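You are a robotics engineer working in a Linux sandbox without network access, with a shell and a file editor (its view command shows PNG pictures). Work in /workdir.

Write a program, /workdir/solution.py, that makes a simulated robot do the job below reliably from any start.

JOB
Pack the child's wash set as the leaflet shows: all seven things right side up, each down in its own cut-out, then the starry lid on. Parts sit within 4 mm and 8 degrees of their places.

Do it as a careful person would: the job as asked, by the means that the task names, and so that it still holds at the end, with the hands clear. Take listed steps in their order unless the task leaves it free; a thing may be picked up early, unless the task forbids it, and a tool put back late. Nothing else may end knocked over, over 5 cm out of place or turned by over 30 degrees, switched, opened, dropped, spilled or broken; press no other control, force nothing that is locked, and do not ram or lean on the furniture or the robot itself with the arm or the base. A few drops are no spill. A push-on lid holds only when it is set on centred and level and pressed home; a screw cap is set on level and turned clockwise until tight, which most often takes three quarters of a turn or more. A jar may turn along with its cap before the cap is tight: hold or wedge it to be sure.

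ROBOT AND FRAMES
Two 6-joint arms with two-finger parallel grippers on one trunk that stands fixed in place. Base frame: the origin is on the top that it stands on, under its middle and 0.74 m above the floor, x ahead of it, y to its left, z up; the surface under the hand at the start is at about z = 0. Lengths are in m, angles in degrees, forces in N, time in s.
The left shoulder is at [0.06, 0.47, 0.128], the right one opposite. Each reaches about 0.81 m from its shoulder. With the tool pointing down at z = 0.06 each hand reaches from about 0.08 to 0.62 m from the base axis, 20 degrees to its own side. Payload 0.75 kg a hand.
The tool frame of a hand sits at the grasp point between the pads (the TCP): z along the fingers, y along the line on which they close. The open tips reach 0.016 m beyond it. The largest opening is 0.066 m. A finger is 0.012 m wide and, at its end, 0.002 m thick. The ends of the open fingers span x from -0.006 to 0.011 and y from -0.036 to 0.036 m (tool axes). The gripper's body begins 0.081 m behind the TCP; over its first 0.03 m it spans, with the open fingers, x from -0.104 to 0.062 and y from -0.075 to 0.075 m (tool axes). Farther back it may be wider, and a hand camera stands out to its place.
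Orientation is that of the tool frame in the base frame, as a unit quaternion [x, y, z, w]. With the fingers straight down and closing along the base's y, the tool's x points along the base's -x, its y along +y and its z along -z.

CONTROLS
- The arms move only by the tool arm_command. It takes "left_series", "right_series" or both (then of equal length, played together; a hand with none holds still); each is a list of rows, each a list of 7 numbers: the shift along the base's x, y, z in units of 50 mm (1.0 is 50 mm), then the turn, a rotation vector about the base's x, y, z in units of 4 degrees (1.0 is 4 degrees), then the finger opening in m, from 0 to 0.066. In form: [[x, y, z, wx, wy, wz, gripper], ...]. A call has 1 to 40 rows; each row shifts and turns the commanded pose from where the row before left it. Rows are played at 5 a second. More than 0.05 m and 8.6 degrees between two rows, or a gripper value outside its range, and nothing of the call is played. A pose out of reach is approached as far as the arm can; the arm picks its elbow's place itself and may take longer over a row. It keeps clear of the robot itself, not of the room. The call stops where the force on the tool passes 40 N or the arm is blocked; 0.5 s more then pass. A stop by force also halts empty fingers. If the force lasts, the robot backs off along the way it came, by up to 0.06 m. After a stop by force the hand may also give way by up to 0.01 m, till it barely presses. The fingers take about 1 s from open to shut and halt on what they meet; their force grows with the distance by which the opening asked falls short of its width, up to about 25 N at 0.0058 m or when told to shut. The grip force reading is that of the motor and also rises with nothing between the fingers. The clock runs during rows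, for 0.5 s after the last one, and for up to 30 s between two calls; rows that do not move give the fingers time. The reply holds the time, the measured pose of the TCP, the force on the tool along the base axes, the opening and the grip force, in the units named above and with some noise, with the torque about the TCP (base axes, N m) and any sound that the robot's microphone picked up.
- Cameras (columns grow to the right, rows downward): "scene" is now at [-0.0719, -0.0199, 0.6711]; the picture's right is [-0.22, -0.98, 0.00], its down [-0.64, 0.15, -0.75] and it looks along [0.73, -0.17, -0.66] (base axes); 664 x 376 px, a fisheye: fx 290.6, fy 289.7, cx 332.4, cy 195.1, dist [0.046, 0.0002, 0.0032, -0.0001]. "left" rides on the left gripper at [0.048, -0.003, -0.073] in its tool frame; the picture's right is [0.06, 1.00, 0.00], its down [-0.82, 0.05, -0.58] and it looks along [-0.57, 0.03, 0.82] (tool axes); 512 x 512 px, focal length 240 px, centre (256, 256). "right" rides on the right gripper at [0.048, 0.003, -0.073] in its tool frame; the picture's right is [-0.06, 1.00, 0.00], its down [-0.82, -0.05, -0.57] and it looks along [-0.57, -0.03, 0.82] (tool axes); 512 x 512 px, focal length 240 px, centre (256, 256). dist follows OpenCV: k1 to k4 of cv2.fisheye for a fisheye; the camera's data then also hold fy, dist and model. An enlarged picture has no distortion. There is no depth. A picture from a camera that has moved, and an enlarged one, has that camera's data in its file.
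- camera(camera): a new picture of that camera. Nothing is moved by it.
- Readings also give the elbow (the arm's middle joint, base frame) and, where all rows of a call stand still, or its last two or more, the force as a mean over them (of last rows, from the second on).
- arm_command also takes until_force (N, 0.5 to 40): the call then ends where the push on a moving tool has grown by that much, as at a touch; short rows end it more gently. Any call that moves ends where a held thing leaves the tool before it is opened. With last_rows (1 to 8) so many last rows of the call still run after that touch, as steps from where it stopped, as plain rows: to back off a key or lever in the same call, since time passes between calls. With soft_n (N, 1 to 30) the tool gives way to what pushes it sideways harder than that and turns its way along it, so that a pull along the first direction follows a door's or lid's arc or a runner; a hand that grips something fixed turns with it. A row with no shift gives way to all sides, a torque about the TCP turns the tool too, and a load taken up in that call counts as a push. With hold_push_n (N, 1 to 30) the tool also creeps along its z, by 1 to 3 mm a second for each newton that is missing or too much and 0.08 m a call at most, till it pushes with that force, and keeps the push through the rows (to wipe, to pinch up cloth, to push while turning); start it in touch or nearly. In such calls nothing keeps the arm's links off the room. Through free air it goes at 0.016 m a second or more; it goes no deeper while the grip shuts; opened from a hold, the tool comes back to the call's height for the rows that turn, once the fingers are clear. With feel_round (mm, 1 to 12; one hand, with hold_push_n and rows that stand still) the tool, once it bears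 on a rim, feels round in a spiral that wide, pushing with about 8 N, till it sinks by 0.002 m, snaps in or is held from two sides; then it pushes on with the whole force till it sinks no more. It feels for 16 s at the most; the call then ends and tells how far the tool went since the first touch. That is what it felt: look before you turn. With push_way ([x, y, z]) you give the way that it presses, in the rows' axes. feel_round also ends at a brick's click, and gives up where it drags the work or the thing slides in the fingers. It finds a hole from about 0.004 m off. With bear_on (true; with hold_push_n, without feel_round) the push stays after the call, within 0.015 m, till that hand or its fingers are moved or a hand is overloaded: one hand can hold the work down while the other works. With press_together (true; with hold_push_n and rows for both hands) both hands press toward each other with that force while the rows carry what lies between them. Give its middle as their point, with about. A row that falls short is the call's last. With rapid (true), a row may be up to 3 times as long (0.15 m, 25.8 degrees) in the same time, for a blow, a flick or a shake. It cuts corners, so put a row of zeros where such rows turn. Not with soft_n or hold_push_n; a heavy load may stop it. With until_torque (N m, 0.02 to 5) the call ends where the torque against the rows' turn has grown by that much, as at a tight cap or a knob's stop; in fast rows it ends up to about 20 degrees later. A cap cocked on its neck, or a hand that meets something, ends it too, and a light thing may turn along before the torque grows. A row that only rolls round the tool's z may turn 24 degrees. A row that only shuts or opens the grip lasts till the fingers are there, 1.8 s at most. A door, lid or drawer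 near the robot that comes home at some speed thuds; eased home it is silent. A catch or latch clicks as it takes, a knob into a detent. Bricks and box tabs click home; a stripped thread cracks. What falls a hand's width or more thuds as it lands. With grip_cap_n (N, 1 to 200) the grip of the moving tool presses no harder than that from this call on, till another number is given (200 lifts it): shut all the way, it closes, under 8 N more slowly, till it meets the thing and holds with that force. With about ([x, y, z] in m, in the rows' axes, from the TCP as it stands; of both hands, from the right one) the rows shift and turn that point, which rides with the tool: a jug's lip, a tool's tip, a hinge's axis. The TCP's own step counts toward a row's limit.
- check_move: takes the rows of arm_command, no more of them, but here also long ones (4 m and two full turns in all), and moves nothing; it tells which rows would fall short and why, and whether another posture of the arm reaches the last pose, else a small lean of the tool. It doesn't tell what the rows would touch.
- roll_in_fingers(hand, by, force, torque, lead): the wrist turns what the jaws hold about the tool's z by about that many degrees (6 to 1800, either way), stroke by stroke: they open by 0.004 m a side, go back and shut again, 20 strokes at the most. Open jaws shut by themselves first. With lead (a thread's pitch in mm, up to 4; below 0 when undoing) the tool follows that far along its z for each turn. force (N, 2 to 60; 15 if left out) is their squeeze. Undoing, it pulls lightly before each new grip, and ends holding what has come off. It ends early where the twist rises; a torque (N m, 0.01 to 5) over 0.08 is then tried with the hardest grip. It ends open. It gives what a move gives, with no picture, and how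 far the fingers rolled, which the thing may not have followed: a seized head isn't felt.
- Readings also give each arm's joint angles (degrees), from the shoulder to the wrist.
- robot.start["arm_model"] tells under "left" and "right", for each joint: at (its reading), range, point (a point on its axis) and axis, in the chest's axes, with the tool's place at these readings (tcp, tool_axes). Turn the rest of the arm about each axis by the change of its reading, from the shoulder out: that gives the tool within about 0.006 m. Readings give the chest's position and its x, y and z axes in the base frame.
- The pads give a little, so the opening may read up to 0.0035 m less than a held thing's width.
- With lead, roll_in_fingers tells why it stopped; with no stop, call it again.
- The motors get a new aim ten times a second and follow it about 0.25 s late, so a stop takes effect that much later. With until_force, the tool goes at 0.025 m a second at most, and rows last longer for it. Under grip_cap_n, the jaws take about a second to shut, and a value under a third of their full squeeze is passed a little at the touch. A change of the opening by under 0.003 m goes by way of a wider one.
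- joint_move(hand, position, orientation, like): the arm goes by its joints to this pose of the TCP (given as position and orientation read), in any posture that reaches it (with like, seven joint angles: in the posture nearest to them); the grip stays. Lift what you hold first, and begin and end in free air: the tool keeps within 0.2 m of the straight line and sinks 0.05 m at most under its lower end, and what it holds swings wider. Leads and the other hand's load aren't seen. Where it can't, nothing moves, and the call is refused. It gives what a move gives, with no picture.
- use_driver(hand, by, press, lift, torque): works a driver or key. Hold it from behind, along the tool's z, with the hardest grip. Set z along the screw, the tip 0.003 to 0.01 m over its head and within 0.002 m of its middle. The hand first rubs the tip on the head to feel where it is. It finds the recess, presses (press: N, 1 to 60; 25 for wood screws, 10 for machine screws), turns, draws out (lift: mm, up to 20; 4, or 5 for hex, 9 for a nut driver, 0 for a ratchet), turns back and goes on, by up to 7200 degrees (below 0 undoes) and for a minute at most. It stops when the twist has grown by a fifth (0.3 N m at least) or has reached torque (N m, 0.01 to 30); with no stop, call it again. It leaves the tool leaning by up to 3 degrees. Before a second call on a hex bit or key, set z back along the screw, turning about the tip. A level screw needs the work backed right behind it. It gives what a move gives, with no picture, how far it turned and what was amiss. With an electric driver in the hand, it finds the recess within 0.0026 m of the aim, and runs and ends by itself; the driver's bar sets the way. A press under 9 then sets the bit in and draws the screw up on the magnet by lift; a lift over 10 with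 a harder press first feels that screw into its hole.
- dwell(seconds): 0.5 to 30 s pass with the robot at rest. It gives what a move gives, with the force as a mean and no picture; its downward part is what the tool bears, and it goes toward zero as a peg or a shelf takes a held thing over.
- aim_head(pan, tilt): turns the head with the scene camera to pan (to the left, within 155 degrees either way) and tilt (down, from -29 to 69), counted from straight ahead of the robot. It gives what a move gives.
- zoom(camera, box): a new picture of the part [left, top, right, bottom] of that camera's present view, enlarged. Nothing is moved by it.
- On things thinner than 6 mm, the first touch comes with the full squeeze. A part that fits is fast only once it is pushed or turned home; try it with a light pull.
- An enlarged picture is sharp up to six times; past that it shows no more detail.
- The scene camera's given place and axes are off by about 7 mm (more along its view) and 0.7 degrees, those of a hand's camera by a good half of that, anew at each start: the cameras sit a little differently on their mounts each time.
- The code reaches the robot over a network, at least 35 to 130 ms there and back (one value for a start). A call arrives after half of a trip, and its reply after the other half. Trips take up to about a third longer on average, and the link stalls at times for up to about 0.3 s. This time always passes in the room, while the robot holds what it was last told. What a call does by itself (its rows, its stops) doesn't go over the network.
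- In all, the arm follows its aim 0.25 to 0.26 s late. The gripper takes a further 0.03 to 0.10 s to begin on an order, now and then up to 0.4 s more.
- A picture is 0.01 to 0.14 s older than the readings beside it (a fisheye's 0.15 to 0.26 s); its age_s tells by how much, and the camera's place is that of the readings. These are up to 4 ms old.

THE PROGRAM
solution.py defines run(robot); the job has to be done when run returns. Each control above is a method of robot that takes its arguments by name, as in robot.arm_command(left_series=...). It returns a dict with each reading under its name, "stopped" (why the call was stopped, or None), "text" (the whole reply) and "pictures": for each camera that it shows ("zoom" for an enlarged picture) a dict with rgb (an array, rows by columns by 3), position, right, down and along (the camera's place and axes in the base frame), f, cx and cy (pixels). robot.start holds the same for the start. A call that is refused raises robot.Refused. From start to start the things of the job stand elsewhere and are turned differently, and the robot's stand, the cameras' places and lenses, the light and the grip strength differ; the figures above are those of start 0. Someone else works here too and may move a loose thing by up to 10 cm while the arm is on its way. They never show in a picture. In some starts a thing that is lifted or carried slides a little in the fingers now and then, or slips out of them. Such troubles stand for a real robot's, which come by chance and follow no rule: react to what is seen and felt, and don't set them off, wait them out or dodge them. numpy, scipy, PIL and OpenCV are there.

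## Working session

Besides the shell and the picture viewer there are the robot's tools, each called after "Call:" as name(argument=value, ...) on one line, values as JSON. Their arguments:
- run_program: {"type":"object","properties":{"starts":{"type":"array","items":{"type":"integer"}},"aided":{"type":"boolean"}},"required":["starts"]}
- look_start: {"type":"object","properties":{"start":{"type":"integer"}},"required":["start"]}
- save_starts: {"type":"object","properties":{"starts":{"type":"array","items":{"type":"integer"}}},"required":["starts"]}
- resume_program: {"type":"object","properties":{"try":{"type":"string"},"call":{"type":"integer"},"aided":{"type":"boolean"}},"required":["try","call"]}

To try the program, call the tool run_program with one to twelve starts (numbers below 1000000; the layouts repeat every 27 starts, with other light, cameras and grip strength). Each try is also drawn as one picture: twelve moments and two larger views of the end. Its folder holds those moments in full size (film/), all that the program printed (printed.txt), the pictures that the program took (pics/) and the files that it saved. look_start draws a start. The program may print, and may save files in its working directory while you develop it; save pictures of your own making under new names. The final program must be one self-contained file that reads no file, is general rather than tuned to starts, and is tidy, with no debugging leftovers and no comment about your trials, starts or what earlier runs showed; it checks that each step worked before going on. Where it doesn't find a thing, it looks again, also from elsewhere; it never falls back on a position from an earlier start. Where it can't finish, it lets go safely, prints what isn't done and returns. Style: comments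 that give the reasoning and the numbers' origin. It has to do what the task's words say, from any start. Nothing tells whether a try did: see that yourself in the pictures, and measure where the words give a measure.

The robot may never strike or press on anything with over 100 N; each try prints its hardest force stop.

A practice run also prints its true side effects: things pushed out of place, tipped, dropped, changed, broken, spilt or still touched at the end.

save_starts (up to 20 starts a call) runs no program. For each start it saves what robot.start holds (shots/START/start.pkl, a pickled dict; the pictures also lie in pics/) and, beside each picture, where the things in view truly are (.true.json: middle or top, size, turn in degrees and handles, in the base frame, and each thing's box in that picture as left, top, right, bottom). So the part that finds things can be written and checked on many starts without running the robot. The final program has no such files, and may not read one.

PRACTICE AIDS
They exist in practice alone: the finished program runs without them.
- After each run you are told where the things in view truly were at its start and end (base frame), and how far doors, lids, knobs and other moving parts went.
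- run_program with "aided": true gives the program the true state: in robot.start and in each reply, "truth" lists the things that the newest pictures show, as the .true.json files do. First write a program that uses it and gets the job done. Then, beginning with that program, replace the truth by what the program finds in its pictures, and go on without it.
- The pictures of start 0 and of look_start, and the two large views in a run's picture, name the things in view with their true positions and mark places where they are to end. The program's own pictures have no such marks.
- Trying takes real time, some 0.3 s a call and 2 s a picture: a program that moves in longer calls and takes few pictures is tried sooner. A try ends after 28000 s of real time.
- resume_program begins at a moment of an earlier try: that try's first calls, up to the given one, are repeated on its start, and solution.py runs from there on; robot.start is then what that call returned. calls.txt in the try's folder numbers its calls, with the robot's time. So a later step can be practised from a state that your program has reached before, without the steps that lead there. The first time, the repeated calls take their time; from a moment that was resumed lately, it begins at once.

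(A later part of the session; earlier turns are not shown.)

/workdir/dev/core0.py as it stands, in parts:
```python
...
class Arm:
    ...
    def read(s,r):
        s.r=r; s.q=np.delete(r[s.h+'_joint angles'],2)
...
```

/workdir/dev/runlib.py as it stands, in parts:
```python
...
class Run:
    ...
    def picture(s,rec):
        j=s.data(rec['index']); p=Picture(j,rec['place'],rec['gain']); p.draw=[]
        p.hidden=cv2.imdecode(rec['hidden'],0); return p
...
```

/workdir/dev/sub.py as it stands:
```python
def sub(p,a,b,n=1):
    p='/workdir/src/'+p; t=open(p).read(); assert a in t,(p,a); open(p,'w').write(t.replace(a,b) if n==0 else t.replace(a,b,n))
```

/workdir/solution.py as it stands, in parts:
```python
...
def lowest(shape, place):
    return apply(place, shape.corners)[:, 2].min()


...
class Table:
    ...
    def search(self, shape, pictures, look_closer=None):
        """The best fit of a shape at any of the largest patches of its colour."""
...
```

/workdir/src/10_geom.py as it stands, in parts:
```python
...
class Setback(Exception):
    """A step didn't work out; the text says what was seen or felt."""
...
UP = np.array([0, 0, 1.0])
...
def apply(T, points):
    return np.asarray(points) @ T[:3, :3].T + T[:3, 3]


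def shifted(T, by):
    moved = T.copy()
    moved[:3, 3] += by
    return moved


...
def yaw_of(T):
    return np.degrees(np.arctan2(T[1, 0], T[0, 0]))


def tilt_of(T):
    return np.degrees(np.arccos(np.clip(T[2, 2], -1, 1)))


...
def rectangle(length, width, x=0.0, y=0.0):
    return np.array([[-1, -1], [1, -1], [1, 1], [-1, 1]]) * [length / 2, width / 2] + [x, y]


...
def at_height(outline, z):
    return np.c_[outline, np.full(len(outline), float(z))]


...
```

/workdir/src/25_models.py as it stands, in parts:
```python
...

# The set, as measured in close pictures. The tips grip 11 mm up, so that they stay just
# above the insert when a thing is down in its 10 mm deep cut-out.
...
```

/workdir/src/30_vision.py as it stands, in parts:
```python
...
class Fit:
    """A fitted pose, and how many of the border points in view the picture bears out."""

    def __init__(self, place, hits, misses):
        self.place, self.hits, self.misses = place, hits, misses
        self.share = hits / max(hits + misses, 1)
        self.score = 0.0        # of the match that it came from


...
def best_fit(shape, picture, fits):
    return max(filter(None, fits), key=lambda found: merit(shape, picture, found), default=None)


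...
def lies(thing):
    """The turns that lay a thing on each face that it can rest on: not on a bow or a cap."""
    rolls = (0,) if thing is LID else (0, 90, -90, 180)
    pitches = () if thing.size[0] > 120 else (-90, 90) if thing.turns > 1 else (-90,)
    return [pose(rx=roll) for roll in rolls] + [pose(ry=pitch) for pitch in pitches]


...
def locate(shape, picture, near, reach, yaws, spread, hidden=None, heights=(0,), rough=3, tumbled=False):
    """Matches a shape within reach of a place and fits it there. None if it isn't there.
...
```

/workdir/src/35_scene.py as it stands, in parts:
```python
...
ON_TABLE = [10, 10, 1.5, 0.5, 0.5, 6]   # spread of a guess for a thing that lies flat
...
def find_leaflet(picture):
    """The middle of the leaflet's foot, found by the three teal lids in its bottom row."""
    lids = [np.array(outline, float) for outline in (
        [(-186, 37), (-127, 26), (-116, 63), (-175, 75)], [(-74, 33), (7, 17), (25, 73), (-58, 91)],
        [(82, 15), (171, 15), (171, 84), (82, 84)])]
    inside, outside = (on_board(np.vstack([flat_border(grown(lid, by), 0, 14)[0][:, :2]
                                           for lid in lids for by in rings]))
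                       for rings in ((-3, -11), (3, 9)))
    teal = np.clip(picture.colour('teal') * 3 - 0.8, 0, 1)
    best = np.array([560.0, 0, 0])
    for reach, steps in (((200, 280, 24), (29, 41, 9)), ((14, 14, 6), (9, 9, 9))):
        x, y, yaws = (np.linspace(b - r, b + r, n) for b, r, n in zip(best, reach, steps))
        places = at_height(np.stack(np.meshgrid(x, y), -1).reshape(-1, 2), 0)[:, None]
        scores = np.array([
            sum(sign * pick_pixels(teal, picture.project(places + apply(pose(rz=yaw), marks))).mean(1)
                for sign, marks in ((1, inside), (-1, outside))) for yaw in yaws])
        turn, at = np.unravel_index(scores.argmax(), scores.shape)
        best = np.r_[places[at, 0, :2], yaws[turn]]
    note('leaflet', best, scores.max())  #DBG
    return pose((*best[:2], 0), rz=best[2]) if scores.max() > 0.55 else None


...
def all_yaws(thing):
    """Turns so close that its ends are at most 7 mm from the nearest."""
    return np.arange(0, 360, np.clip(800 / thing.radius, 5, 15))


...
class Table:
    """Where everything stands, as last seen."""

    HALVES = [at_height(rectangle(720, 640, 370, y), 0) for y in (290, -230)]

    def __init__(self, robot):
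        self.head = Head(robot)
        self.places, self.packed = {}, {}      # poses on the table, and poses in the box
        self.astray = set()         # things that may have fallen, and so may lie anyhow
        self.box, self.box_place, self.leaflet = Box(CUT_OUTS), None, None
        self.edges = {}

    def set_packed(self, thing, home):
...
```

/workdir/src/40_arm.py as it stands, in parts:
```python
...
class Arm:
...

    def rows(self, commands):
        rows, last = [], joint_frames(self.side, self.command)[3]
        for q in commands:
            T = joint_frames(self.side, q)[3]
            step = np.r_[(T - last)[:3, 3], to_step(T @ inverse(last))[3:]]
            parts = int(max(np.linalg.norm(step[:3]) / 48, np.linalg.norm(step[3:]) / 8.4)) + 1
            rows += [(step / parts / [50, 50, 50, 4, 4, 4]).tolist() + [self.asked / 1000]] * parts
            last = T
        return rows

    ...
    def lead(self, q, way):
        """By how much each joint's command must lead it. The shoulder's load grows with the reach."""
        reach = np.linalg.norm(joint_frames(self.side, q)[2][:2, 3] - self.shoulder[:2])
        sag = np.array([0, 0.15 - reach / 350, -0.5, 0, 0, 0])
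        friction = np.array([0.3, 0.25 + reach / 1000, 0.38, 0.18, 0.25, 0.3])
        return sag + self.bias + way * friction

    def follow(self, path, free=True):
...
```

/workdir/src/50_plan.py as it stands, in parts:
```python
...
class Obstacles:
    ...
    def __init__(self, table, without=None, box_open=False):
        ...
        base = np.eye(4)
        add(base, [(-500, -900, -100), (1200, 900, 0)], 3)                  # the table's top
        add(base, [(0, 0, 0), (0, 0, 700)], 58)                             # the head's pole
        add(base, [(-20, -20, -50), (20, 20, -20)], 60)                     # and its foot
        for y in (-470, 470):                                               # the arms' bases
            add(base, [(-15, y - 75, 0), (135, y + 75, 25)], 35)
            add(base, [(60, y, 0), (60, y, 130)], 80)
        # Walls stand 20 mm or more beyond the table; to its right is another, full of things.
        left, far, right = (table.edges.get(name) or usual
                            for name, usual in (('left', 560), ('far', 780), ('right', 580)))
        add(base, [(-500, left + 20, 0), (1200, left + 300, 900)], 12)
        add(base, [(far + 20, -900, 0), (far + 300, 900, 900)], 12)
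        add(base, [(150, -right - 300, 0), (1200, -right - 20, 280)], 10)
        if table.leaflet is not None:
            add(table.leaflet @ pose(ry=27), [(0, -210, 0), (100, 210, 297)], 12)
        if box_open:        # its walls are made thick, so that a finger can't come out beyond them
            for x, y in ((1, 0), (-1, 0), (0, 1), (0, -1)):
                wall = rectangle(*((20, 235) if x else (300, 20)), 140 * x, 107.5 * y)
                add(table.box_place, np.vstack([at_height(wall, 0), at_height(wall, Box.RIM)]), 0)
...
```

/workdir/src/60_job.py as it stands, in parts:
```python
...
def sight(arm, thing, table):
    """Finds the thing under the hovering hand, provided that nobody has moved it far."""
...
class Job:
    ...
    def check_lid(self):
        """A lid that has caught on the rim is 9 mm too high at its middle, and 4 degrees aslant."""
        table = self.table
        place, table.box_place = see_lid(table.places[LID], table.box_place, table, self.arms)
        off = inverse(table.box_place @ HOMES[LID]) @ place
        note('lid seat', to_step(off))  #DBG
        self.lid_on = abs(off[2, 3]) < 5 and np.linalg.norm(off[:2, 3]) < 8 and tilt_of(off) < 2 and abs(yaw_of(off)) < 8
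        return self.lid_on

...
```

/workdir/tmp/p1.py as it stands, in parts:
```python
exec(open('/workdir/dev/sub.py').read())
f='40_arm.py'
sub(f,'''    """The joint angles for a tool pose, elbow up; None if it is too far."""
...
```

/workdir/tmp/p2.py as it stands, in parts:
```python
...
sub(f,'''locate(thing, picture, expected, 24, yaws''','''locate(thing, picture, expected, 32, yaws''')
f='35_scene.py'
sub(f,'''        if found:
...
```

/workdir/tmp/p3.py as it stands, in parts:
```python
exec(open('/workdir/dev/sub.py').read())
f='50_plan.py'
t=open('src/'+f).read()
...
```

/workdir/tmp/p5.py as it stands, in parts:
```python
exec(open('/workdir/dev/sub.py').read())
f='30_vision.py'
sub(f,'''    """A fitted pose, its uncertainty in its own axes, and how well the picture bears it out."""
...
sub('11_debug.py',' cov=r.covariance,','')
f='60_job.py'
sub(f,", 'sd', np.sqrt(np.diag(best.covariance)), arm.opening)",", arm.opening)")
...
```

Call:
run_program(starts=[5,14,16,19,22], aided=true)

```text
start 5: the program ran to its end; ended at 717 s after 440 calls; force stops 0; side effects: none; picture: runs/028_start5/film.png
truly, at the start (base frame, m): wash set box middle [0.371, 0.053, 0.024], turned 180.0 degrees; toothbrush carton middle [0.55, 0.368, 0.011], turned -142.0 degrees; balm tin middle [0.142, 0.086, 0.011], turned 5.0 degrees; tooth gel carton middle [0.359, 0.417, 0.013], turned -56.0 degrees; travel shampoo middle [0.363, 0.277, 0.013], turned -104.0 degrees; honey soap carton middle [0.343, 0.527, 0.012], turned 143.0 degrees; cream tin middle [0.245, 0.228, 0.012], turned -98.0 degrees; bath boat middle [0.253, 0.438, 0.02], turned 71.0 degrees; starry lid middle [0.251, -0.233, 0.024], turned 143.0 degrees; wash set leaflet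 middle [0.655, 0.055, 0.133], turned -91.0 degrees
truly, at the end (base frame, m): wash set box middle [0.371, 0.046, 0.024], turned -180.0 degrees; toothbrush carton middle [0.404, -0.021, 0.015], turned 180.0 degrees; balm tin middle [0.277, -0.017, 0.015], turned 124.0 degrees; travel shampoo middle [0.309, 0.038, 0.017], turned -180.0 degrees; cream tin middle [0.374, 0.097, 0.016], turned -127.0 degrees; bath boat middle [0.294, 0.102, 0.024], turned -180.0 degrees; starry lid middle [0.372, 0.044, 0.054], turned -180.0 degrees; centre column middle [0.23, -0.745, 0.052], turned -90.0 degrees
Setback: the shampoo isn't where it was.
DROP shampoo [([0.36, 0.23, 0.013], 180)]
Setback: dropped.
DROP bath boat [([0.297, 0.099, 0.019], 152)]
Setback: dropped.
DROP lid [([0.371, 0.039, 0.062], 5)]
Setback: dropped.
The set is packed and the lid is on.
time 716.8

start 14: the program ran to its end; ended at 524 s after 333 calls; force stops 0; side effects: none; picture: runs/028_start14/film.png
truly, at the start (base frame, m): wash set box middle [0.3, 0.123, 0.024], turned -3.0 degrees; toothbrush carton middle [0.432, 0.3, 0.011], turned 149.0 degrees; balm tin middle [0.312, 0.475, 0.011], turned 93.0 degrees; tooth gel carton middle [0.537, 0.415, 0.013], turned -145.0 degrees; travel shampoo middle [0.488, 0.088, 0.013], turned -76.0 degrees; honey soap carton middle [0.246, 0.295, 0.012], turned -65.0 degrees; cream tin middle [0.417, 0.554, 0.012], turned 99.0 degrees; bath boat middle [0.202, 0.397, 0.02], turned 146.0 degrees; starry lid middle [0.321, -0.318, 0.024], turned 43.0 degrees; wash set leaflet middle [0.641, 0.114, 0.133], turned -87.0 degrees
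truly, at the end (base frame, m): wash set box middle [0.3, 0.114, 0.024], turned -3.0 degrees; toothbrush carton middle [0.269, 0.184, 0.015], turned 177.0 degrees; balm tin middle [0.397, 0.172, 0.015], turned -60.0 degrees; tooth gel carton middle [0.24, 0.133, 0.017], turned -3.0 degrees; travel shampoo middle [0.365, 0.117, 0.017], turned -4.0 degrees; honey soap carton middle [0.215, 0.068, 0.016], turned 177.0 degrees; cream tin middle [0.294, 0.062, 0.016], turned 7.0 degrees; bath boat middle [0.372, 0.056, 0.024], turned -3.0 degrees; starry lid middle [0.301, 0.115, 0.054], turned -3.0 degrees; centre column middle [0.23, -0.745, 0.052], turned -90.0 degrees
DROP balm tin [([0.379, 0.378, 0.011], 0)]
Setback: dropped.
DROP tooth gel carton [([0.513, 0.443, 0.015], 90)]
Setback: dropped.
DROP soap carton [([0.244, 0.296, 0.012], 0)]
Setback: dropped.
The set is packed and the lid is on.
time 524.0

start 16: the program ran to its end; ended at 902 s after 495 calls; force stops 0; side effects: none; picture: runs/028_start16/film.png
truly, at the start (base frame, m): wash set box middle [0.325, -0.041, 0.024], turned -1.0 degrees; toothbrush carton middle [0.457, 0.206, 0.011], turned 80.0 degrees; balm tin middle [0.296, 0.231, 0.011], turned 29.0 degrees; tooth gel carton middle [0.554, 0.414, 0.013], turned -42.0 degrees; travel shampoo middle [0.204, 0.403, 0.013], turned 51.0 degrees; honey soap carton middle [0.597, 0.229, 0.012], turned -108.0 degrees; cream tin middle [0.333, 0.354, 0.012], turned 99.0 degrees; bath boat middle [0.369, 0.155, 0.02], turned 47.0 degrees; starry lid middle [0.31, -0.345, 0.024], turned 106.0 degrees; wash set leaflet middle [0.604, -0.06, 0.133], turned -90.0 degrees
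truly, at the end (base frame, m): wash set box middle [0.316, -0.03, 0.024], turned -3.0 degrees; toothbrush carton middle [0.284, 0.037, 0.015], turned 177.0 degrees; balm tin middle [0.412, 0.027, 0.015], turned -3.0 degrees; tooth gel carton middle [0.256, -0.014, 0.017], turned -2.0 degrees; travel shampoo middle [0.381, -0.027, 0.017], turned -4.0 degrees; honey soap carton middle [0.233, -0.079, 0.016], turned 177.0 degrees; cream tin middle [0.31, -0.082, 0.016], turned 53.0 degrees; bath boat middle [0.389, -0.09, 0.024], turned -3.0 degrees; starry lid middle [0.316, -0.029, 0.054], turned -3.0 degrees
DROP toothbrush carton [([0.385, 0.097, 0.035], 33)]
Setback: dropped.
DROP soap carton [([0.603, 0.228, 0.012], 0)]
Setback: dropped.
Setback: I lost sight of the bath boat.
DROP bath boat [([0.253, 0.042, 0.044], 78)]
Setback: dropped.
Setback: the fingers closed to 52 mm on the bath boat.
The set is packed and the lid is on.
time 902.0

start 19: the program ran to its end; ended at 582 s after 364 calls; force stops 0; side effects: none; picture: runs/028_start19/film.png
truly, at the start (base frame, m): wash set box middle [0.26, -0.006, 0.024], turned -89.0 degrees; toothbrush carton middle [0.401, 0.24, 0.011], turned -90.0 degrees; balm tin middle [0.459, 0.061, 0.011], turned -7.0 degrees; tooth gel carton middle [0.525, 0.422, 0.013], turned -113.0 degrees; travel shampoo middle [0.072, 0.268, 0.013], turned -106.0 degrees; honey soap carton middle [0.233, 0.478, 0.012], turned -74.0 degrees; cream tin middle [0.06, 0.089, 0.012], turned -174.0 degrees; bath boat middle [0.509, 0.313, 0.02], turned -17.0 degrees; starry lid middle [0.352, -0.316, 0.024], turned 105.0 degrees; wash set leaflet middle [0.603, 0.033, 0.133], turned -90.0 degrees
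truly, at the end (base frame, m): wash set box middle [0.268, -0.005, 0.024], turned -90.0 degrees; toothbrush carton middle [0.335, 0.027, 0.015], turned -89.0 degrees; balm tin middle [0.332, -0.099, 0.015], turned -6.0 degrees; tooth gel carton middle [0.283, 0.054, 0.017], turned 90.0 degrees; travel shampoo middle [0.275, -0.068, 0.017], turned -90.0 degrees; cream tin middle [0.217, -0.002, 0.016], turned 144.0 degrees; bath boat middle [0.212, -0.082, 0.024], turned -90.0 degrees; starry lid middle [0.27, -0.003, 0.054], turned -90.0 degrees
DROP toothbrush carton [([0.371, 0.116, 0.011], 0)]
Setback: dropped.
DROP soap carton [([0.299, 0.372, 0.012], 0)]
Setback: dropped.
DROP lid [([0.343, -0.289, 0.049], 9)]
Setback: dropped.
Setback: the lid isn't where it was.
Setback: the balm tin seems to be out of its place.
The set is packed and the lid is on.
time 581.8

start 22: the program ran to its end; ended at 524 s after 340 calls; force stops 0; side effects: none; picture: runs/028_start22/film.png
truly, at the start (base frame, m): wash set box middle [0.297, 0.045, 0.024], turned -89.0 degrees; toothbrush carton middle [0.479, 0.385, 0.011], turned 100.0 degrees; balm tin middle [0.388, 0.397, 0.011], turned 73.0 degrees; tooth gel carton middle [0.37, 0.28, 0.013], turned -107.0 degrees; travel shampoo middle [0.483, 0.021, 0.013], turned 109.0 degrees; honey soap carton middle [0.088, 0.263, 0.012], turned -112.0 degrees; cream tin middle [0.276, 0.315, 0.012], turned 126.0 degrees; bath boat middle [0.566, 0.44, 0.02], turned -41.0 degrees; starry lid middle [0.283, -0.305, 0.024], turned -159.0 degrees; wash set leaflet middle [0.665, 0.114, 0.133], turned -91.0 degrees
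truly, at the end (base frame, m): wash set box middle [0.3, 0.041, 0.024], turned -90.0 degrees; toothbrush carton middle [0.368, 0.073, 0.015], turned 90.0 degrees; balm tin middle [0.364, -0.053, 0.015], turned 44.0 degrees; tooth gel carton middle [0.314, 0.1, 0.017], turned 90.0 degrees; travel shampoo middle [0.305, -0.023, 0.017], turned -90.0 degrees; cream tin middle [0.248, 0.046, 0.016], turned 124.0 degrees; bath boat middle [0.245, -0.036, 0.024], turned -89.0 degrees; starry lid middle [0.301, 0.043, 0.054], turned -90.0 degrees; centre column middle [0.23, -0.745, 0.052], turned -90.0 degrees
DROP tooth gel carton [([0.365, 0.248, 0.013], 0)]
Setback: dropped.
DROP soap carton [([0.088, 0.267, 0.012], 0)]
Setback: dropped.
DROP lid [([0.324, -0.15, 0.055], 11)]
Setback: dropped.
The set is packed and the lid is on.
time 523.6
```

```bash
cd /workdir; cp -r src hist/src9; cat dev/build.py; python3 dev/build.py final; head -50 solution.py; grep -n -i -E "DBG|note\(|pickle|open\(|truth|start [0-9]|trial|practice|earlier" solution.py; awk 'length>120{print FILENAME": "FNR": "length}' solution.py; python3 - <<'E'
import ast,collections
src=open('solution.py').read(); t=ast.parse(src)
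uses=collections.Counter()
for n in ast.walk(t):
    if isinstance(n,ast.Name) and isinstance(n.ctx,ast.Load): uses[n.id]+=1
    if isinstance(n,ast.Attribute) and isinstance(n.ctx,ast.Load): uses[n.attr]+=1
for n in ast.walk(t):
    if isinstance(n,(ast.FunctionDef,ast.ClassDef)) and not uses[n.name] and not n.name.startswith('__'): print('unused def',n.name)
    if isinstance(n,ast.Attribute) and isinstance(n.ctx,ast.Store) and not uses[n.attr]: print('unused attr',n.attr,n.lineno)
    if isinstance(n,ast.Name) and isinstance(n.ctx,ast.Store) and not uses[n.id] and n.id!='_': print('unused name',n.id,n.lineno)
    if isinstance(n,(ast.Import,ast.ImportFrom)):
        for a in n.names:
            if not uses[a.asname or a.name]: print('unused import',a.name)
for f in ast.walk(t):
    if isinstance(f,ast.FunctionDef):
        loads={n.id for n in ast.walk(f) if isinstance(n,ast.Name) and isinstance(n.ctx,ast.Load)}
        for a in f.args.args:
            if a.arg not in loads and a.arg!='self': print('unused arg',f.name,a.arg)
        for n in ast.walk(f):
            if isinstance(n,ast.Name) and isinstance(n.ctx,ast.Store) and n.id not in loads and n.id!='_': print('unused local',f.name,n.id)
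E
```

```text
import glob,sys
final='final' in sys.argv
t=''.join(open(f).read() for f in sorted(glob.glob('/workdir/src/*.py')))
if final: t=''.join(l for l in t.splitlines(True) if '#DBG' not in l)
open('/workdir/solution.py','w').write(t); compile(t,'solution.py','exec'); print(len(t.splitlines()),'lines')
2163 lines
from collections import Counter
from contextlib import suppress
from functools import cached_property, lru_cache
from itertools import product

import cv2
import numpy as np
from scipy.spatial.transform import Rotation


class Setback(Exception):
    """A step didn't work out; the text says what was seen or felt."""


# --------------------------------------------------------------------------------------
# Poses: 4 x 4 matrices. Lengths are in mm and angles in degrees throughout.
# --------------------------------------------------------------------------------------

UP = np.array([0, 0, 1.0])


def pose(place=(0, 0, 0), rx=0.0, ry=0.0, rz=0.0):
    """Turned about x, then y, then z, and put at a place."""
    angles = np.radians([rx, ry, rz])
    (ca, cb, cc), (sa, sb, sc) = np.cos(angles), np.sin(angles)
    return np.array([[cc * cb, cc * sb * sa - sc * ca, cc * sb * ca + sc * sa, place[0]],
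                     [sc * cb, sc * sb * sa + cc * ca, sc * sb * ca - cc * sa, place[1]],
                     [-sb, cb * sa, cb * ca, place[2]],
                     [0, 0, 0, 1.0]])


def inverse(T):
    back = np.eye(4)
    back[:3, :3] = T[:3, :3].T
    back[:3, 3] = -T[:3, :3].T @ T[:3, 3]
    return back


def apply(T, points):
    return np.asarray(points) @ T[:3, :3].T + T[:3, 3]


def shifted(T, by):
    moved = T.copy()
    moved[:3, 3] += by
    return moved


def rotation(vector):
    T = np.eye(4)
solution.py: 968: 125
solution.py: 969: 123
solution.py: 1239: 123
solution.py: 2102: 121
unused arg patches eye
unused arg borders eye
```

```bash
cd /workdir; grep -h "edges" runs/02[2-8]_start*/log.txt | sed -e 's/np.float64//g' | python3 -c "
import sys,re
rows=[]
for l in sys.stdin:
    d=eval(re.search(r'\{.*\}',l).group(0)); rows.append(d)
for k in ('left','far','right'):
    v=[r[k] for r in rows]; print(k,len(v),'None',sum(x is None for x in v),sorted(round(x) for x in v if x is not None))
"; sed -n '968,969p;1239p;2102p' solution.py; grep -n -E '#|"""' solution.py | wc -l
```

```text
left 39 None 0 [557, 563, 563, 563, 563, 566, 566, 566, 566, 569, 572, 572, 572, 575, 575, 575, 587, 599, 605, 611, 614, 617, 617, 620, 656, 659, 665, 665, 671, 671, 674, 674, 674, 674, 677, 677, 680, 683, 692]
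far 39 None 0 [726, 729, 738, 768, 768, 768, 768, 768, 771, 771, 771, 771, 771, 771, 771, 771, 774, 774, 774, 774, 774, 777, 777, 777, 780, 780, 780, 783, 783, 783, 783, 783, 783, 786, 786, 786, 789, 792, 801]
right 39 None 0 [500, 515, 515, 518, 521, 521, 524, 524, 524, 524, 524, 533, 533, 536, 545, 575, 578, 578, 584, 587, 590, 596, 608, 620, 620, 620, 623, 626, 626, 626, 626, 626, 629, 632, 632, 632, 635, 635, 638]
        rests = [shifted(lie, floor - lowest(thing, lie) * UP - apply(lie, thing.middle) * [1, 1, 0]) for lie in lies(thing)]
        flat = best_fit(thing, picture, [locate(thing, picture, rest, thing.radius + 10, all_yaws(thing), ON_TABLE, hidden)
            carriage = np.vstack([at_height(rectangle(42, 70, -9, side * (self.opening / 2 + 45)), z) for z in (-22, -75)])
        self.lid_on = abs(off[2, 3]) < 5 and np.linalg.norm(off[:2, 3]) < 8 and tilt_of(off) < 2 and abs(yaw_of(off)) < 8
258
```

```bash
cd /workdir; python3 - <<'E'
exec(open('/workdir/dev/sub.py').read())
sub('10_geom.py', '''from collections import Counter
''', '''"""Packs the wash set: seven things into their cut-outs, in the leaflet's order, then the lid.

A cut-out leaves 1.5 mm all round, far less than the arms' readings are off, so the fine work
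is done by sight. Each thing is a small model of known size and colour, and its pose is found
by fitting the model's borders to a picture.

1. The head finds the box, the leaflet, the table's edges and the loose things.
2. Each hand learns from a view of the box how far its readings are off.
3. Each thing gets a grasp that suits both where it lies and its cut-out, by way of a free spot
   on the table if none does. The hand looks again before it shuts, checks its hold, lines the
   thing up from pictures that also show the box, lowers it, and looks whether it is seated.
4. The head checks the contents, guides the lid on and checks that it is down.

A step that doesn't work out raises a Setback. The hands are then emptied and parked, the table
is looked over afresh, and the thing is taken up from wherever and however it now lies.
"""

from collections import Counter
''')
sub('35_scene.py', '''        rests = [shifted(lie, floor - lowest(thing, lie) * UP - apply(lie, thing.middle) * [1, 1, 0]) for lie in lies(thing)]
        flat = best_fit(thing, picture, [locate(thing, picture, rest, thing.radius + 10, all_yaws(thing), ON_TABLE, hidden)
                                         for rest in rests])
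''', '''        rests = [shifted(lie, floor - lowest(thing, lie) * UP - apply(lie, thing.middle) * [1, 1, 0])
                 for lie in lies(thing)]
        flat = best_fit(thing, picture, [
            locate(thing, picture, rest, thing.radius + 10, all_yaws(thing), ON_TABLE, hidden) for rest in rests])
''')
sub('40_arm.py', '''            carriage = np.vstack([at_height(rectangle(42, 70, -9, side * (self.opening / 2 + 45)), z) for z in (-22, -75)])
''', '''            outline = rectangle(42, 70, -9, side * (self.opening / 2 + 45))
            carriage = np.vstack([at_height(outline, z) for z in (-22, -75)])
''')
sub('60_job.py', '''        self.lid_on = abs(off[2, 3]) < 5 and np.linalg.norm(off[:2, 3]) < 8 and tilt_of(off) < 2 and abs(yaw_of(off)) < 8
''', '''        self.lid_on = (abs(off[2, 3]) < 5 and tilt_of(off) < 2
                       and np.linalg.norm(off[:2, 3]) < 8 and abs(yaw_of(off)) < 8)
''')
sub('60_job.py', '''        """A lid that has caught on the rim is 9 mm too high at its middle, and 4 degrees aslant."""
''', '''        """A lid that has caught on the rim is 9 mm too high at its middle, and 4 degrees aslant.

        One that is down is kept within 2 mm by the box; the wider limit is for the head's errors.
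        """
''')
sub('50_plan.py', '''        left, far, right = (table.edges.get(name) or usual
                            for name, usual in (('left', 560), ('far', 780), ('right', 580)))
''', '''        # Till an edge is seen, the arms keep between their bases and within their downward reach.
        left, far, right = (table.edges.get(name) or limit
                            for name, limit in (('left', 470 + 75), ('far', 620 + 104), ('right', 470 + 75)))
''')
sub('40_arm.py', '''        """By how much each joint's command must lead it. The shoulder's load grows with the reach."""
''', '''        """By how much each joint's command must lead it. The shoulder's load grows with the reach.

        Of the gaps between command and reading after a move each way, the sag is the mean and
        the friction half the difference.
        """
''')
sub('40_arm.py', '''    def rows(self, commands):
''', '''    def rows(self, commands):
        """Rows through joint angles, each just within the limits of 50 mm and 8.6 degrees."""
''')
sub('35_scene.py', '''    """The middle of the leaflet's foot, found by the three teal lids in its bottom row."""
''', '''    """The middle of the leaflet's foot, found by the outlines of the three teal lids printed on it."""
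''')
sub('35_scene.py', '''    HALVES = [at_height(rectangle(720, 640, 370, y), 0) for y in (290, -230)]
''', '''    # All that the arms can reach, in two overlapping parts that are each worth a picture.
    HALVES = [at_height(rectangle(720, 640, 370, y), 0) for y in (290, -230)]
''')
sub('30_vision.py', '''    """A fitted pose, and how many of the border points in view the picture bears out."""
''', '''    """A fitted pose, and how many of the border points in view the picture bears out.

    Their share is over 0.8 for a thing in plain view; glare and shade can halve that.
    """
''')
sub('25_models.py', '''# The set, as measured in close pictures.''', '''# The set, as measured in close pictures.''') if False else None
E
python3 dev/build.py final; awk 'length>120{print FILENAME": "FNR": "length}' solution.py; grep -n -E '^\s*(#|""")|  # ' solution.py | sed -e 's/^\([0-9]*\):.*  # /\1: # /' | grep -v -- '-----' | cut -c1-150 | sed -n '1,400p' | awk '{$1=$1};1' | grep -i -E "start|tri(al|ed|es)|run|seen|usual|earlier|before|was " 
```

```text
2196 lines
29: """A step didn't work out; the text says what was seen or felt."""
271: # a pale part shows where it stands before the body
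367: # a round thing is tried at this many turns
371: """Along one edge of its top runs a band three waves long; each long side has a bar code.
447:# Hue, its half range, and the usual saturation, once the beige table is made neutral.
475: """A pinhole picture, the place it was taken from, and what is known to hide parts of it."""
502: """How strongly each pixel has the colour: 0 for none, about 1 for the usual."""
670: """A silhouette hardly tells a thing's ends or faces apart, so its other ways are tried."""
713: # Most things come to rest on a face, so such attitudes get a head start.
809: """How far from the base, along way, the pale table ends. start: a line across the way."""
830: """Where everything stands, as last seen."""
882: """Looks for the box and all that is loose, from more aims till the wanted thing is seen."""
1002:# Links as robot.start['arm_model'] has them; the upper arm has a kink of 60 mm.
1237: """At the start and after a stop the commanded pose isn't known; a joint move sets it."""
1319: # Till an edge is seen, the arms keep between their bases and within their downward reach.
1679: # the next try starts from higher up
1689: # and for one just seen, after a small move
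1788: # until it is seen to be well put down
1919: """A thing that has slid in the fingers needs another pose of the arm than was planned."""
1987: # for one thing, before the others get their turn; then as many again
2011: """Whatever went before, leaves the hand empty and parked."""
2108: """Before the lid goes on: the box's pose as exactly as the head can tell, and a look inside.
```

```bash
cd /workdir; cp -r src hist/src10; cp solution.py hist/final1.py; tail -22 solution.py
```

```text
    def undone(self):
        return [thing for thing in THINGS if thing not in self.table.packed] + [LID] * (not self.lid_on)

    def run(self):
        try:
            for arm in self.arms * 3:
                if not arm.ready:
                    self.attempt(self.calibrate, arm)
            while self.undone() and any(arm.ready for arm in self.arms):
                thing = min(self.undone()[:-1] or [LID], key=lambda thing: self.tries[thing] // self.TRIES)
                if self.tries[thing] >= 2 * self.TRIES:
                    break
                self.tries[thing] += 1
                self.attempt(self.advance, thing)
        finally:
            any(self.attempt(self.clear_both) for _ in range(3))
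            names = ', '.join(thing.name for thing in self.undone())
            print(f'Not done: {names}.' if names else 'The set is packed and the lid is on.')


def run(robot):
    Job(robot).run()
```

Call:
run_program(starts=[66,67,68,69,70,71,72,73,74,75,76,77])

```text
start 66: the program ran to its end; ended at 424 s after 281 calls; force stops 0; side effects: none; picture: runs/029_start66/film.png
truly, at the start (base frame, m): wash set box middle [0.329, -0.028, 0.024], turned -105.0 degrees; toothbrush carton middle [0.526, -0.022, 0.011], turned -86.0 degrees; balm tin middle [0.433, 0.418, 0.011], turned -67.0 degrees; tooth gel carton middle [0.547, 0.378, 0.013], turned 68.0 degrees; travel shampoo middle [0.454, 0.315, 0.013], turned 87.0 degrees; honey soap carton middle [0.34, 0.31, 0.012], turned -83.0 degrees; cream tin middle [0.492, 0.204, 0.012], turned -49.0 degrees; bath boat middle [0.131, 0.223, 0.02], turned 80.0 degrees; starry lid middle [0.36, -0.389, 0.024], turned -56.0 degrees; wash set leaflet middle [0.66, -0.011, 0.133], turned -91.0 degrees
truly, at the end (base frame, m): wash set box middle [0.33, -0.027, 0.024], turned -105.0 degrees; toothbrush carton middle [0.403, -0.012, 0.015], turned -105.0 degrees; balm tin middle [0.366, -0.134, 0.015], turned 10.0 degrees; tooth gel carton middle [0.361, 0.027, 0.017], turned -105.0 degrees; travel shampoo middle [0.32, -0.09, 0.017], turned -105.0 degrees; honey soap carton middle [0.303, 0.066, 0.016], turned -105.0 degrees; cream tin middle [0.28, -0.01, 0.016], turned -60.0 degrees; bath boat middle [0.258, -0.086, 0.024], turned -105.0 degrees; starry lid middle [0.33, -0.026, 0.054], turned -105.0 degrees
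The set is packed and the lid is on.

start 67: the program ran to its end; ended at 444 s after 295 calls; force stops 0; side effects: none; picture: runs/029_start67/film.png
truly, at the start (base frame, m): wash set box middle [0.242, 0.054, 0.024], turned 86.0 degrees; toothbrush carton middle [0.635, 0.29, 0.011], turned 70.0 degrees; balm tin middle [0.483, 0.136, 0.011], turned -43.0 degrees; tooth gel carton middle [0.444, 0.237, 0.013], turned -93.0 degrees; travel shampoo middle [0.444, 0.459, 0.013], turned -1.0 degrees; honey soap carton middle [0.427, 0.056, 0.012], turned 50.0 degrees; cream tin middle [0.309, 0.34, 0.012], turned -61.0 degrees; bath boat middle [0.484, -0.083, 0.02], turned -35.0 degrees; starry lid middle [0.354, -0.361, 0.024], turned 76.0 degrees; wash set leaflet middle [0.656, -0.046, 0.133], turned -88.0 degrees
truly, at the end (base frame, m): wash set box middle [0.245, 0.05, 0.024], turned 86.0 degrees; tooth gel carton middle [0.226, -0.01, 0.017], turned 86.0 degrees; travel shampoo middle [0.243, 0.115, 0.017], turned 86.0 degrees; honey soap carton middle [0.292, -0.037, 0.016], turned 86.0 degrees; cream tin middle [0.296, 0.044, 0.016], turned -37.0 degrees; starry lid middle [0.247, 0.051, 0.054], turned 86.0 degrees
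Setback: I lost sight of the tooth gel carton.
The set is packed and the lid is on.

start 68: the program ran to its end; ended at 386 s after 260 calls; force stops 0; side effects: none; picture: runs/029_start68/film.png
truly, at the start (base frame, m): wash set box middle [0.3, 0.123, 0.024], turned -3.0 degrees; toothbrush carton middle [0.432, 0.3, 0.011], turned 149.0 degrees; balm tin middle [0.312, 0.475, 0.011], turned 93.0 degrees; tooth gel carton middle [0.537, 0.415, 0.013], turned -145.0 degrees; travel shampoo middle [0.488, 0.088, 0.013], turned -76.0 degrees; honey soap carton middle [0.246, 0.295, 0.012], turned -65.0 degrees; cream tin middle [0.417, 0.554, 0.012], turned 99.0 degrees; bath boat middle [0.202, 0.397, 0.02], turned 146.0 degrees; starry lid middle [0.321, -0.318, 0.024], turned 43.0 degrees; wash set leaflet middle [0.641, 0.114, 0.133], turned -87.0 degrees
truly, at the end (base frame, m): wash set box middle [0.302, 0.115, 0.024], turned -3.0 degrees; toothbrush carton middle [0.273, 0.183, 0.015], turned 177.0 degrees; balm tin middle [0.398, 0.173, 0.015], turned -48.0 degrees; tooth gel carton middle [0.242, 0.135, 0.017], turned 177.0 degrees; travel shampoo middle [0.365, 0.119, 0.017], turned -4.0 degrees; honey soap carton middle [0.217, 0.07, 0.016], turned -3.0 degrees; cream tin middle [0.296, 0.064, 0.016], turned 5.0 degrees; bath boat middle [0.375, 0.056, 0.024], turned -4.0 degrees; starry lid middle [0.302, 0.115, 0.054], turned -4.0 degrees; centre column middle [0.23, -0.745, 0.052], turned -90.0 degrees
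The set is packed and the lid is on.

start 69: the program ran to its end; ended at 406 s after 278 calls; force stops 0; side effects: none; picture: runs/029_start69/film.png
truly, at the start (base frame, m): wash set box middle [0.401, 0.036, 0.024], turned 96.0 degrees; toothbrush carton middle [0.463, 0.42, 0.011], turned -98.0 degrees; balm tin middle [0.213, -0.008, 0.011], turned -29.0 degrees; tooth gel carton middle [0.361, 0.456, 0.013], turned -75.0 degrees; travel shampoo middle [0.225, 0.349, 0.013], turned -108.0 degrees; honey soap carton middle [0.355, 0.255, 0.012], turned 40.0 degrees; cream tin middle [0.517, 0.237, 0.012], turned -5.0 degrees; bath boat middle [0.184, 0.208, 0.02], turned 36.0 degrees; starry lid middle [0.351, -0.335, 0.024], turned 8.0 degrees; wash set leaflet middle [0.661, 0.059, 0.133], turned -90.0 degrees
truly, at the end (base frame, m): wash set box middle [0.403, 0.036, 0.024], turned 97.0 degrees; toothbrush carton middle [0.341, -0.005, 0.015], turned -83.0 degrees; balm tin middle [0.331, 0.122, 0.015], turned 0.0 degrees; tooth gel carton middle [0.397, -0.027, 0.017], turned -83.0 degrees; travel shampoo middle [0.389, 0.1, 0.017], turned 96.0 degrees; honey soap carton middle [0.465, -0.039, 0.016], turned -83.0 degrees; cream tin middle [0.455, 0.038, 0.016], turned -14.0 degrees; bath boat middle [0.448, 0.12, 0.024], turned 97.0 degrees; starry lid middle [0.404, 0.037, 0.054], turned 97.0 degrees; centre column middle [0.23, -0.745, 0.052], turned -90.0 degrees
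The set is packed and the lid is on.

start 70: the program ran to its end; ended at 514 s after 338 calls; force stops 0; side effects: none; picture: runs/029_start70/film.png
truly, at the start (base frame, m): wash set box middle [0.325, -0.041, 0.024], turned -1.0 degrees; toothbrush carton middle [0.457, 0.206, 0.011], turned 80.0 degrees; balm tin middle [0.296, 0.232, 0.011], turned 29.0 degrees; tooth gel carton middle [0.554, 0.414, 0.013], turned -42.0 degrees; travel shampoo middle [0.204, 0.403, 0.013], turned 51.0 degrees; honey soap carton middle [0.597, 0.229, 0.012], turned -108.0 degrees; cream tin middle [0.333, 0.355, 0.012], turned 99.0 degrees; bath boat middle [0.369, 0.155, 0.02], turned 47.0 degrees; starry lid middle [0.31, -0.345, 0.024], turned 106.0 degrees; wash set leaflet middle [0.604, -0.06, 0.133], turned -90.0 degrees
truly, at the end (base frame, m): wash set box middle [0.325, -0.041, 0.024], turned -2.0 degrees; tooth gel carton middle [0.266, -0.023, 0.017], turned -2.0 degrees; travel shampoo middle [0.39, -0.037, 0.017], turned -2.0 degrees; honey soap carton middle [0.241, -0.091, 0.016], turned -2.0 degrees; cream tin middle [0.321, -0.094, 0.016], turned 67.0 degrees; starry lid middle [0.327, -0.039, 0.054], turned -2.0 degrees
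The set is packed and the lid is on.

start 71: the program ran to its end; ended at 413 s after 256 calls; force stops 0; side effects: none; picture: runs/029_start71/film.png
truly, at the start (base frame, m): wash set box middle [0.318, 0.078, 0.024], turned -85.0 degrees; toothbrush carton middle [0.441, 0.367, 0.011], turned -93.0 degrees; balm tin middle [0.221, 0.41, 0.011], turned -98.0 degrees; tooth gel carton middle [0.124, 0.183, 0.013], turned -171.0 degrees; travel shampoo middle [0.326, 0.317, 0.013], turned -174.0 degrees; honey soap carton middle [0.614, 0.454, 0.012], turned -171.0 degrees; cream tin middle [0.306, 0.413, 0.012], turned 115.0 degrees; bath boat middle [0.48, -0.003, 0.02], turned 179.0 degrees; starry lid middle [0.307, -0.247, 0.024], turned 70.0 degrees; wash set leaflet middle [0.648, 0.097, 0.133], turned -86.0 degrees
truly, at the end (base frame, m): wash set box middle [0.319, 0.076, 0.024], turned -85.0 degrees; toothbrush carton middle [0.382, 0.115, 0.015], turned -85.0 degrees; balm tin middle [0.39, -0.012, 0.015], turned 71.0 degrees; tooth gel carton middle [0.328, 0.138, 0.017], turned 94.0 degrees; travel shampoo middle [0.329, 0.015, 0.017], turned -85.0 degrees; honey soap carton middle [0.261, 0.153, 0.016], turned 95.0 degrees; cream tin middle [0.267, 0.077, 0.016], turned 99.0 degrees; bath boat middle [0.272, -0.003, 0.024], turned -85.0 degrees; starry lid middle [0.319, 0.078, 0.054], turned -85.0 degrees; centre column middle [0.23, -0.745, 0.052], turned -90.0 degrees
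Setback: the soap carton isn't down in its place.
The set is packed and the lid is on.

start 72: the program ran to its end; ended at 489 s after 308 calls; force stops 0; side effects: none; picture: runs/029_start72/film.png
truly, at the start (base frame, m): wash set box middle [0.211, -0.105, 0.024], turned 3.0 degrees; toothbrush carton middle [0.373, 0.201, 0.011], turned -57.0 degrees; balm tin middle [0.285, 0.223, 0.011], turned 1.0 degrees; tooth gel carton middle [0.442, 0.41, 0.013], turned 59.0 degrees; travel shampoo middle [0.077, 0.113, 0.013], turned -99.0 degrees; honey soap carton middle [0.154, 0.292, 0.012], turned 84.0 degrees; cream tin middle [0.17, 0.054, 0.012], turned 101.0 degrees; bath boat middle [0.407, 0.0, 0.02], turned 65.0 degrees; starry lid middle [0.417, -0.409, 0.024], turned -134.0 degrees; wash set leaflet middle [0.601, 0.016, 0.133], turned -81.0 degrees
truly, at the end (base frame, m): wash set box middle [0.215, -0.095, 0.024], turned 3.0 degrees; toothbrush carton middle [0.179, -0.03, 0.015], turned 3.0 degrees; balm tin middle [0.305, -0.027, 0.015], turned -9.0 degrees; tooth gel carton middle [0.154, -0.084, 0.017], turned 3.0 degrees; cream tin middle [0.216, -0.146, 0.016], turned 42.0 degrees; bath boat middle [0.294, -0.147, 0.024], turned 3.0 degrees; starry lid middle [0.216, -0.094, 0.054], turned 3.0 degrees
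Setback: the right arm was stopped: stopped in row 7 (right hand): the held thing left the tool; the commanded pose is now the measured one.
The set is packed and the lid is on.

start 73: the program ran to its end; ended at 495 s after 320 calls; force stops 0; side effects: none; picture: runs/029_start73/film.png
truly, at the start (base frame, m): wash set box middle [0.26, -0.006, 0.024], turned -89.0 degrees; toothbrush carton middle [0.401, 0.24, 0.011], turned -90.0 degrees; balm tin middle [0.459, 0.061, 0.011], turned -7.0 degrees; tooth gel carton middle [0.525, 0.422, 0.013], turned -113.0 degrees; travel shampoo middle [0.072, 0.268, 0.013], turned -106.0 degrees; honey soap carton middle [0.233, 0.478, 0.012], turned -74.0 degrees; cream tin middle [0.06, 0.089, 0.012], turned -174.0 degrees; bath boat middle [0.509, 0.313, 0.02], turned -17.0 degrees; starry lid middle [0.352, -0.316, 0.024], turned 105.0 degrees; wash set leaflet middle [0.603, 0.033, 0.133], turned -90.0 degrees
truly, at the end (base frame, m): wash set box middle [0.265, -0.004, 0.024], turned -90.0 degrees; toothbrush carton middle [0.333, 0.03, 0.015], turned -90.0 degrees; balm tin middle [0.33, -0.098, 0.015], turned -8.0 degrees; travel shampoo middle [0.273, -0.067, 0.017], turned -89.0 degrees; cream tin middle [0.213, -0.001, 0.016], turned 122.0 degrees; bath boat middle [0.21, -0.082, 0.024], turned -90.0 degrees; starry lid middle [0.267, -0.002, 0.054], turned -90.0 degrees
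Setback: the left arm was stopped: stopped in row 7 (left hand): the held thing left the tool; the commanded pose is now the measured one.
The set is packed and the lid is on.

start 74: the program ran to its end; ended at 360 s after 239 calls; force stops 0; side effects: none; picture: runs/029_start74/film.png
truly, at the start (base frame, m): wash set box middle [0.262, -0.032, 0.024], turned -6.0 degrees; toothbrush carton middle [0.221, 0.148, 0.011], turned 12.0 degrees; balm tin middle [0.185, 0.22, 0.011], turned -132.0 degrees; tooth gel carton middle [0.327, 0.334, 0.013], turned 87.0 degrees; travel shampoo middle [0.381, 0.184, 0.013], turned -100.0 degrees; honey soap carton middle [0.498, 0.257, 0.012], turned 180.0 degrees; cream tin middle [0.076, 0.231, 0.012], turned -95.0 degrees; bath boat middle [0.47, 0.026, 0.02], turned 23.0 degrees; starry lid middle [0.286, -0.343, 0.024], turned 124.0 degrees; wash set leaflet middle [0.643, -0.116, 0.133], turned -84.0 degrees
truly, at the end (base frame, m): wash set box middle [0.263, -0.036, 0.024], turned -6.0 degrees; tooth gel carton middle [0.205, -0.015, 0.017], turned 174.0 degrees; travel shampoo middle [0.326, -0.035, 0.017], turned -6.0 degrees; honey soap carton middle [0.175, -0.078, 0.016], turned 174.0 degrees; cream tin middle [0.254, -0.087, 0.016], turned 33.0 degrees; starry lid middle [0.264, -0.034, 0.054], turned -6.0 degrees
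The set is packed and the lid is on.

start 75: the program ran to its end; ended at 353 s after 237 calls; force stops 0; side effects: none; picture: runs/029_start75/film.png
truly, at the start (base frame, m): wash set box middle [0.387, 0.107, 0.024], turned 8.0 degrees; toothbrush carton middle [0.537, 0.392, 0.011], turned -48.0 degrees; balm tin middle [0.158, 0.234, 0.011], turned -75.0 degrees; tooth gel carton middle [0.383, 0.428, 0.013], turned -95.0 degrees; travel shampoo middle [0.081, 0.253, 0.013], turned 61.0 degrees; honey soap carton middle [0.311, 0.472, 0.012], turned 55.0 degrees; cream tin middle [0.104, 0.081, 0.012], turned 29.0 degrees; bath boat middle [0.234, 0.31, 0.02], turned 82.0 degrees; starry lid middle [0.336, -0.271, 0.024], turned 110.0 degrees; wash set leaflet middle [0.653, 0.064, 0.133], turned -92.0 degrees
truly, at the end (base frame, m): wash set box middle [0.389, 0.099, 0.024], turned 8.0 degrees; toothbrush carton middle [0.347, 0.161, 0.015], turned 8.0 degrees; balm tin middle [0.473, 0.172, 0.015], turned -138.0 degrees; travel shampoo middle [0.452, 0.115, 0.017], turned 8.0 degrees; cream tin middle [0.393, 0.047, 0.016], turned 39.0 degrees; bath boat middle [0.473, 0.054, 0.024], turned 8.0 degrees; starry lid middle [0.389, 0.099, 0.054], turned 8.0 degrees; centre column middle [0.23, -0.745, 0.052], turned -90.0 degrees
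The set is packed and the lid is on.

start 76: the program ran to its end; ended at 396 s after 295 calls; force stops 0; side effects: none; picture: runs/029_start76/film.png
truly, at the start (base frame, m): wash set box middle [0.297, 0.045, 0.024], turned -89.0 degrees; toothbrush carton middle [0.479, 0.385, 0.011], turned 100.0 degrees; balm tin middle [0.388, 0.397, 0.011], turned 73.0 degrees; tooth gel carton middle [0.37, 0.28, 0.013], turned -107.0 degrees; travel shampoo middle [0.483, 0.021, 0.013], turned 109.0 degrees; honey soap carton middle [0.088, 0.263, 0.012], turned -112.0 degrees; cream tin middle [0.276, 0.315, 0.012], turned 126.0 degrees; bath boat middle [0.566, 0.44, 0.02], turned -41.0 degrees; starry lid middle [0.283, -0.306, 0.024], turned -159.0 degrees; wash set leaflet middle [0.665, 0.114, 0.133], turned -91.0 degrees
truly, at the end (base frame, m): wash set box middle [0.299, 0.043, 0.024], turned -90.0 degrees; toothbrush carton middle [0.366, 0.077, 0.015], turned 91.0 degrees; balm tin middle [0.362, -0.05, 0.015], turned 44.0 degrees; tooth gel carton middle [0.312, 0.103, 0.017], turned -89.0 degrees; travel shampoo middle [0.306, -0.022, 0.017], turned -90.0 degrees; honey soap carton middle [0.247, 0.125, 0.016], turned -90.0 degrees; cream tin middle [0.248, 0.045, 0.016], turned 127.0 degrees; bath boat middle [0.244, -0.033, 0.024], turned -90.0 degrees; starry lid middle [0.283, -0.306, 0.024], turned -159.0 degrees; centre column middle [0.23, -0.745, 0.052], turned -90.0 degrees
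Setback: the right hand's camera doesn't show its fingertips.
Setback: the right hand's camera doesn't show its fingertips.
Setback: the right hand's camera doesn't show its fingertips.
Setback: no hand can get at the lid and its place.
Setback: no hand can get at the lid and its place.
Setback: no hand can get at the lid and its place.
Setback: no hand can get at the lid and its place.
Setback: no hand can get at the lid and its place.
Setback: no hand can get at the lid and its place.
Setback: no hand can get at the lid and its place.
Setback: no hand can get at the lid and its place.
Setback: no hand can get at the lid and its place.
Setback: no hand can get at the lid and its place.
Setback: no hand can get at the lid and its place.
Setback: no hand can get at the lid and its place.
Setback: no hand can get at the lid and its place.
Setback: no hand can get at the lid and its place.
Setback: no hand can get at the lid and its place.
Setback: no hand can get at the lid and its place.
Not done: lid.

start 77: the program ran to its end; ended at 414 s after 269 calls; force stops 0; side effects: none; picture: runs/029_start77/film.png
truly, at the start (base frame, m): wash set box middle [0.261, -0.048, 0.024], turned 164.0 degrees; toothbrush carton middle [0.568, 0.184, 0.011], turned -179.0 degrees; balm tin middle [0.432, 0.365, 0.011], turned -164.0 degrees; tooth gel carton middle [0.328, 0.23, 0.013], turned -128.0 degrees; travel shampoo middle [0.496, 0.045, 0.013], turned 62.0 degrees; honey soap carton middle [0.241, 0.38, 0.012], turned -39.0 degrees; cream tin middle [0.151, 0.182, 0.012], turned 119.0 degrees; bath boat middle [0.502, 0.377, 0.02], turned -135.0 degrees; starry lid middle [0.316, -0.365, 0.024], turned -99.0 degrees; wash set leaflet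 middle [0.662, -0.091, 0.133], turned -89.0 degrees
truly, at the end (base frame, m): wash set box middle [0.262, -0.052, 0.024], turned 164.0 degrees; toothbrush carton middle [0.274, -0.126, 0.015], turned 164.0 degrees; balm tin middle [0.154, -0.085, 0.015], turned -118.0 degrees; tooth gel carton middle [0.314, -0.082, 0.017], turned -16.0 degrees; travel shampoo middle [0.198, -0.042, 0.017], turned 164.0 degrees; honey soap carton middle [0.356, -0.025, 0.016], turned 163.0 degrees; cream tin middle [0.279, -0.004, 0.016], turned 86.0 degrees; bath boat middle [0.203, 0.022, 0.024], turned 164.0 degrees; starry lid middle [0.263, -0.051, 0.054], turned 164.0 degrees
The set is packed and the lid is on.
```

```bash
cd /workdir; ls runs/029_start76 runs/029_start76/pics | head -60; head -50 runs/029_start76/calls.txt | cut -c1-160
```

```text
runs/029_start76:
calls.txt
film
film.png
pics
printed.txt
solution.py

runs/029_start76/pics:
000_left.json
000_left.png
000_right.json
000_right.png
000_scene.json
000_scene.png
007_zoom.json
007_zoom.png
009_scene.json
009_scene.png
010_zoom.json
010_zoom.png
011_zoom.json
011_zoom.png
014_left.json
014_left.png
016_zoom.json
016_zoom.png
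017_zoom.json
017_zoom.png
020_zoom.json
020_zoom.png
022_zoom.json
022_zoom.png
024_zoom.json
024_zoom.png
025_zoom.json
025_zoom.png
026_zoom.json
026_zoom.png
029_zoom.json
029_zoom.png
035_zoom.json
035_zoom.png
038_zoom.json
038_zoom.png
044_zoom.json
044_zoom.png
047_left.json
047_left.png
049_zoom.json
049_zoom.png
052_zoom.json
052_zoom.png
055_zoom.json
055_zoom.png
058_zoom.json
058_zoom.png
061_zoom.json
061_zoom.png
062_zoom.json
1 0.8 s joint_move
2 3.5 s arm_command
3 4.3 s joint_move
4 8.9 s arm_command
5 10.4 s arm_command
6 10.6 s zoom
7 12.1 s aim_head
8 12.2 s camera
9 12.3 s zoom
10 12.5 s zoom
11 23.5 s arm_command
12 23.6 s camera
13 27.3 s arm_command
14 27.4 s zoom
15 27.6 s zoom
16 33.3 s arm_command
17 33.4 s zoom
18 34.6 s arm_command
19 34.7 s zoom
20 35.8 s arm_command
21 35.9 s zoom
22 36.1 s zoom
23 36.2 s zoom
24 45.0 s arm_command
25 45.1 s zoom
26 47.0 s arm_command
27 48.2 s arm_command
28 49.4 s arm_command
29 50.6 s arm_command
30 50.7 s zoom
31 52.1 s arm_command
32 53.4 s arm_command
33 53.4 s zoom
34 54.7 s arm_command
35 55.9 s arm_command
36 57.3 s arm_command
37 59.3 s arm_command
38 59.4 s zoom
39 63.1 s arm_command
40 63.2 s camera
41 65.0 s arm_command
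42 65.1 s zoom
43 66.7 s arm_command
44 67.8 s arm_command
45 67.9 s zoom
46 69.8 s arm_command
47 70.0 s zoom
48 71.1 s arm_command
49 72.9 s arm_command
50 73.0 s zoom
```

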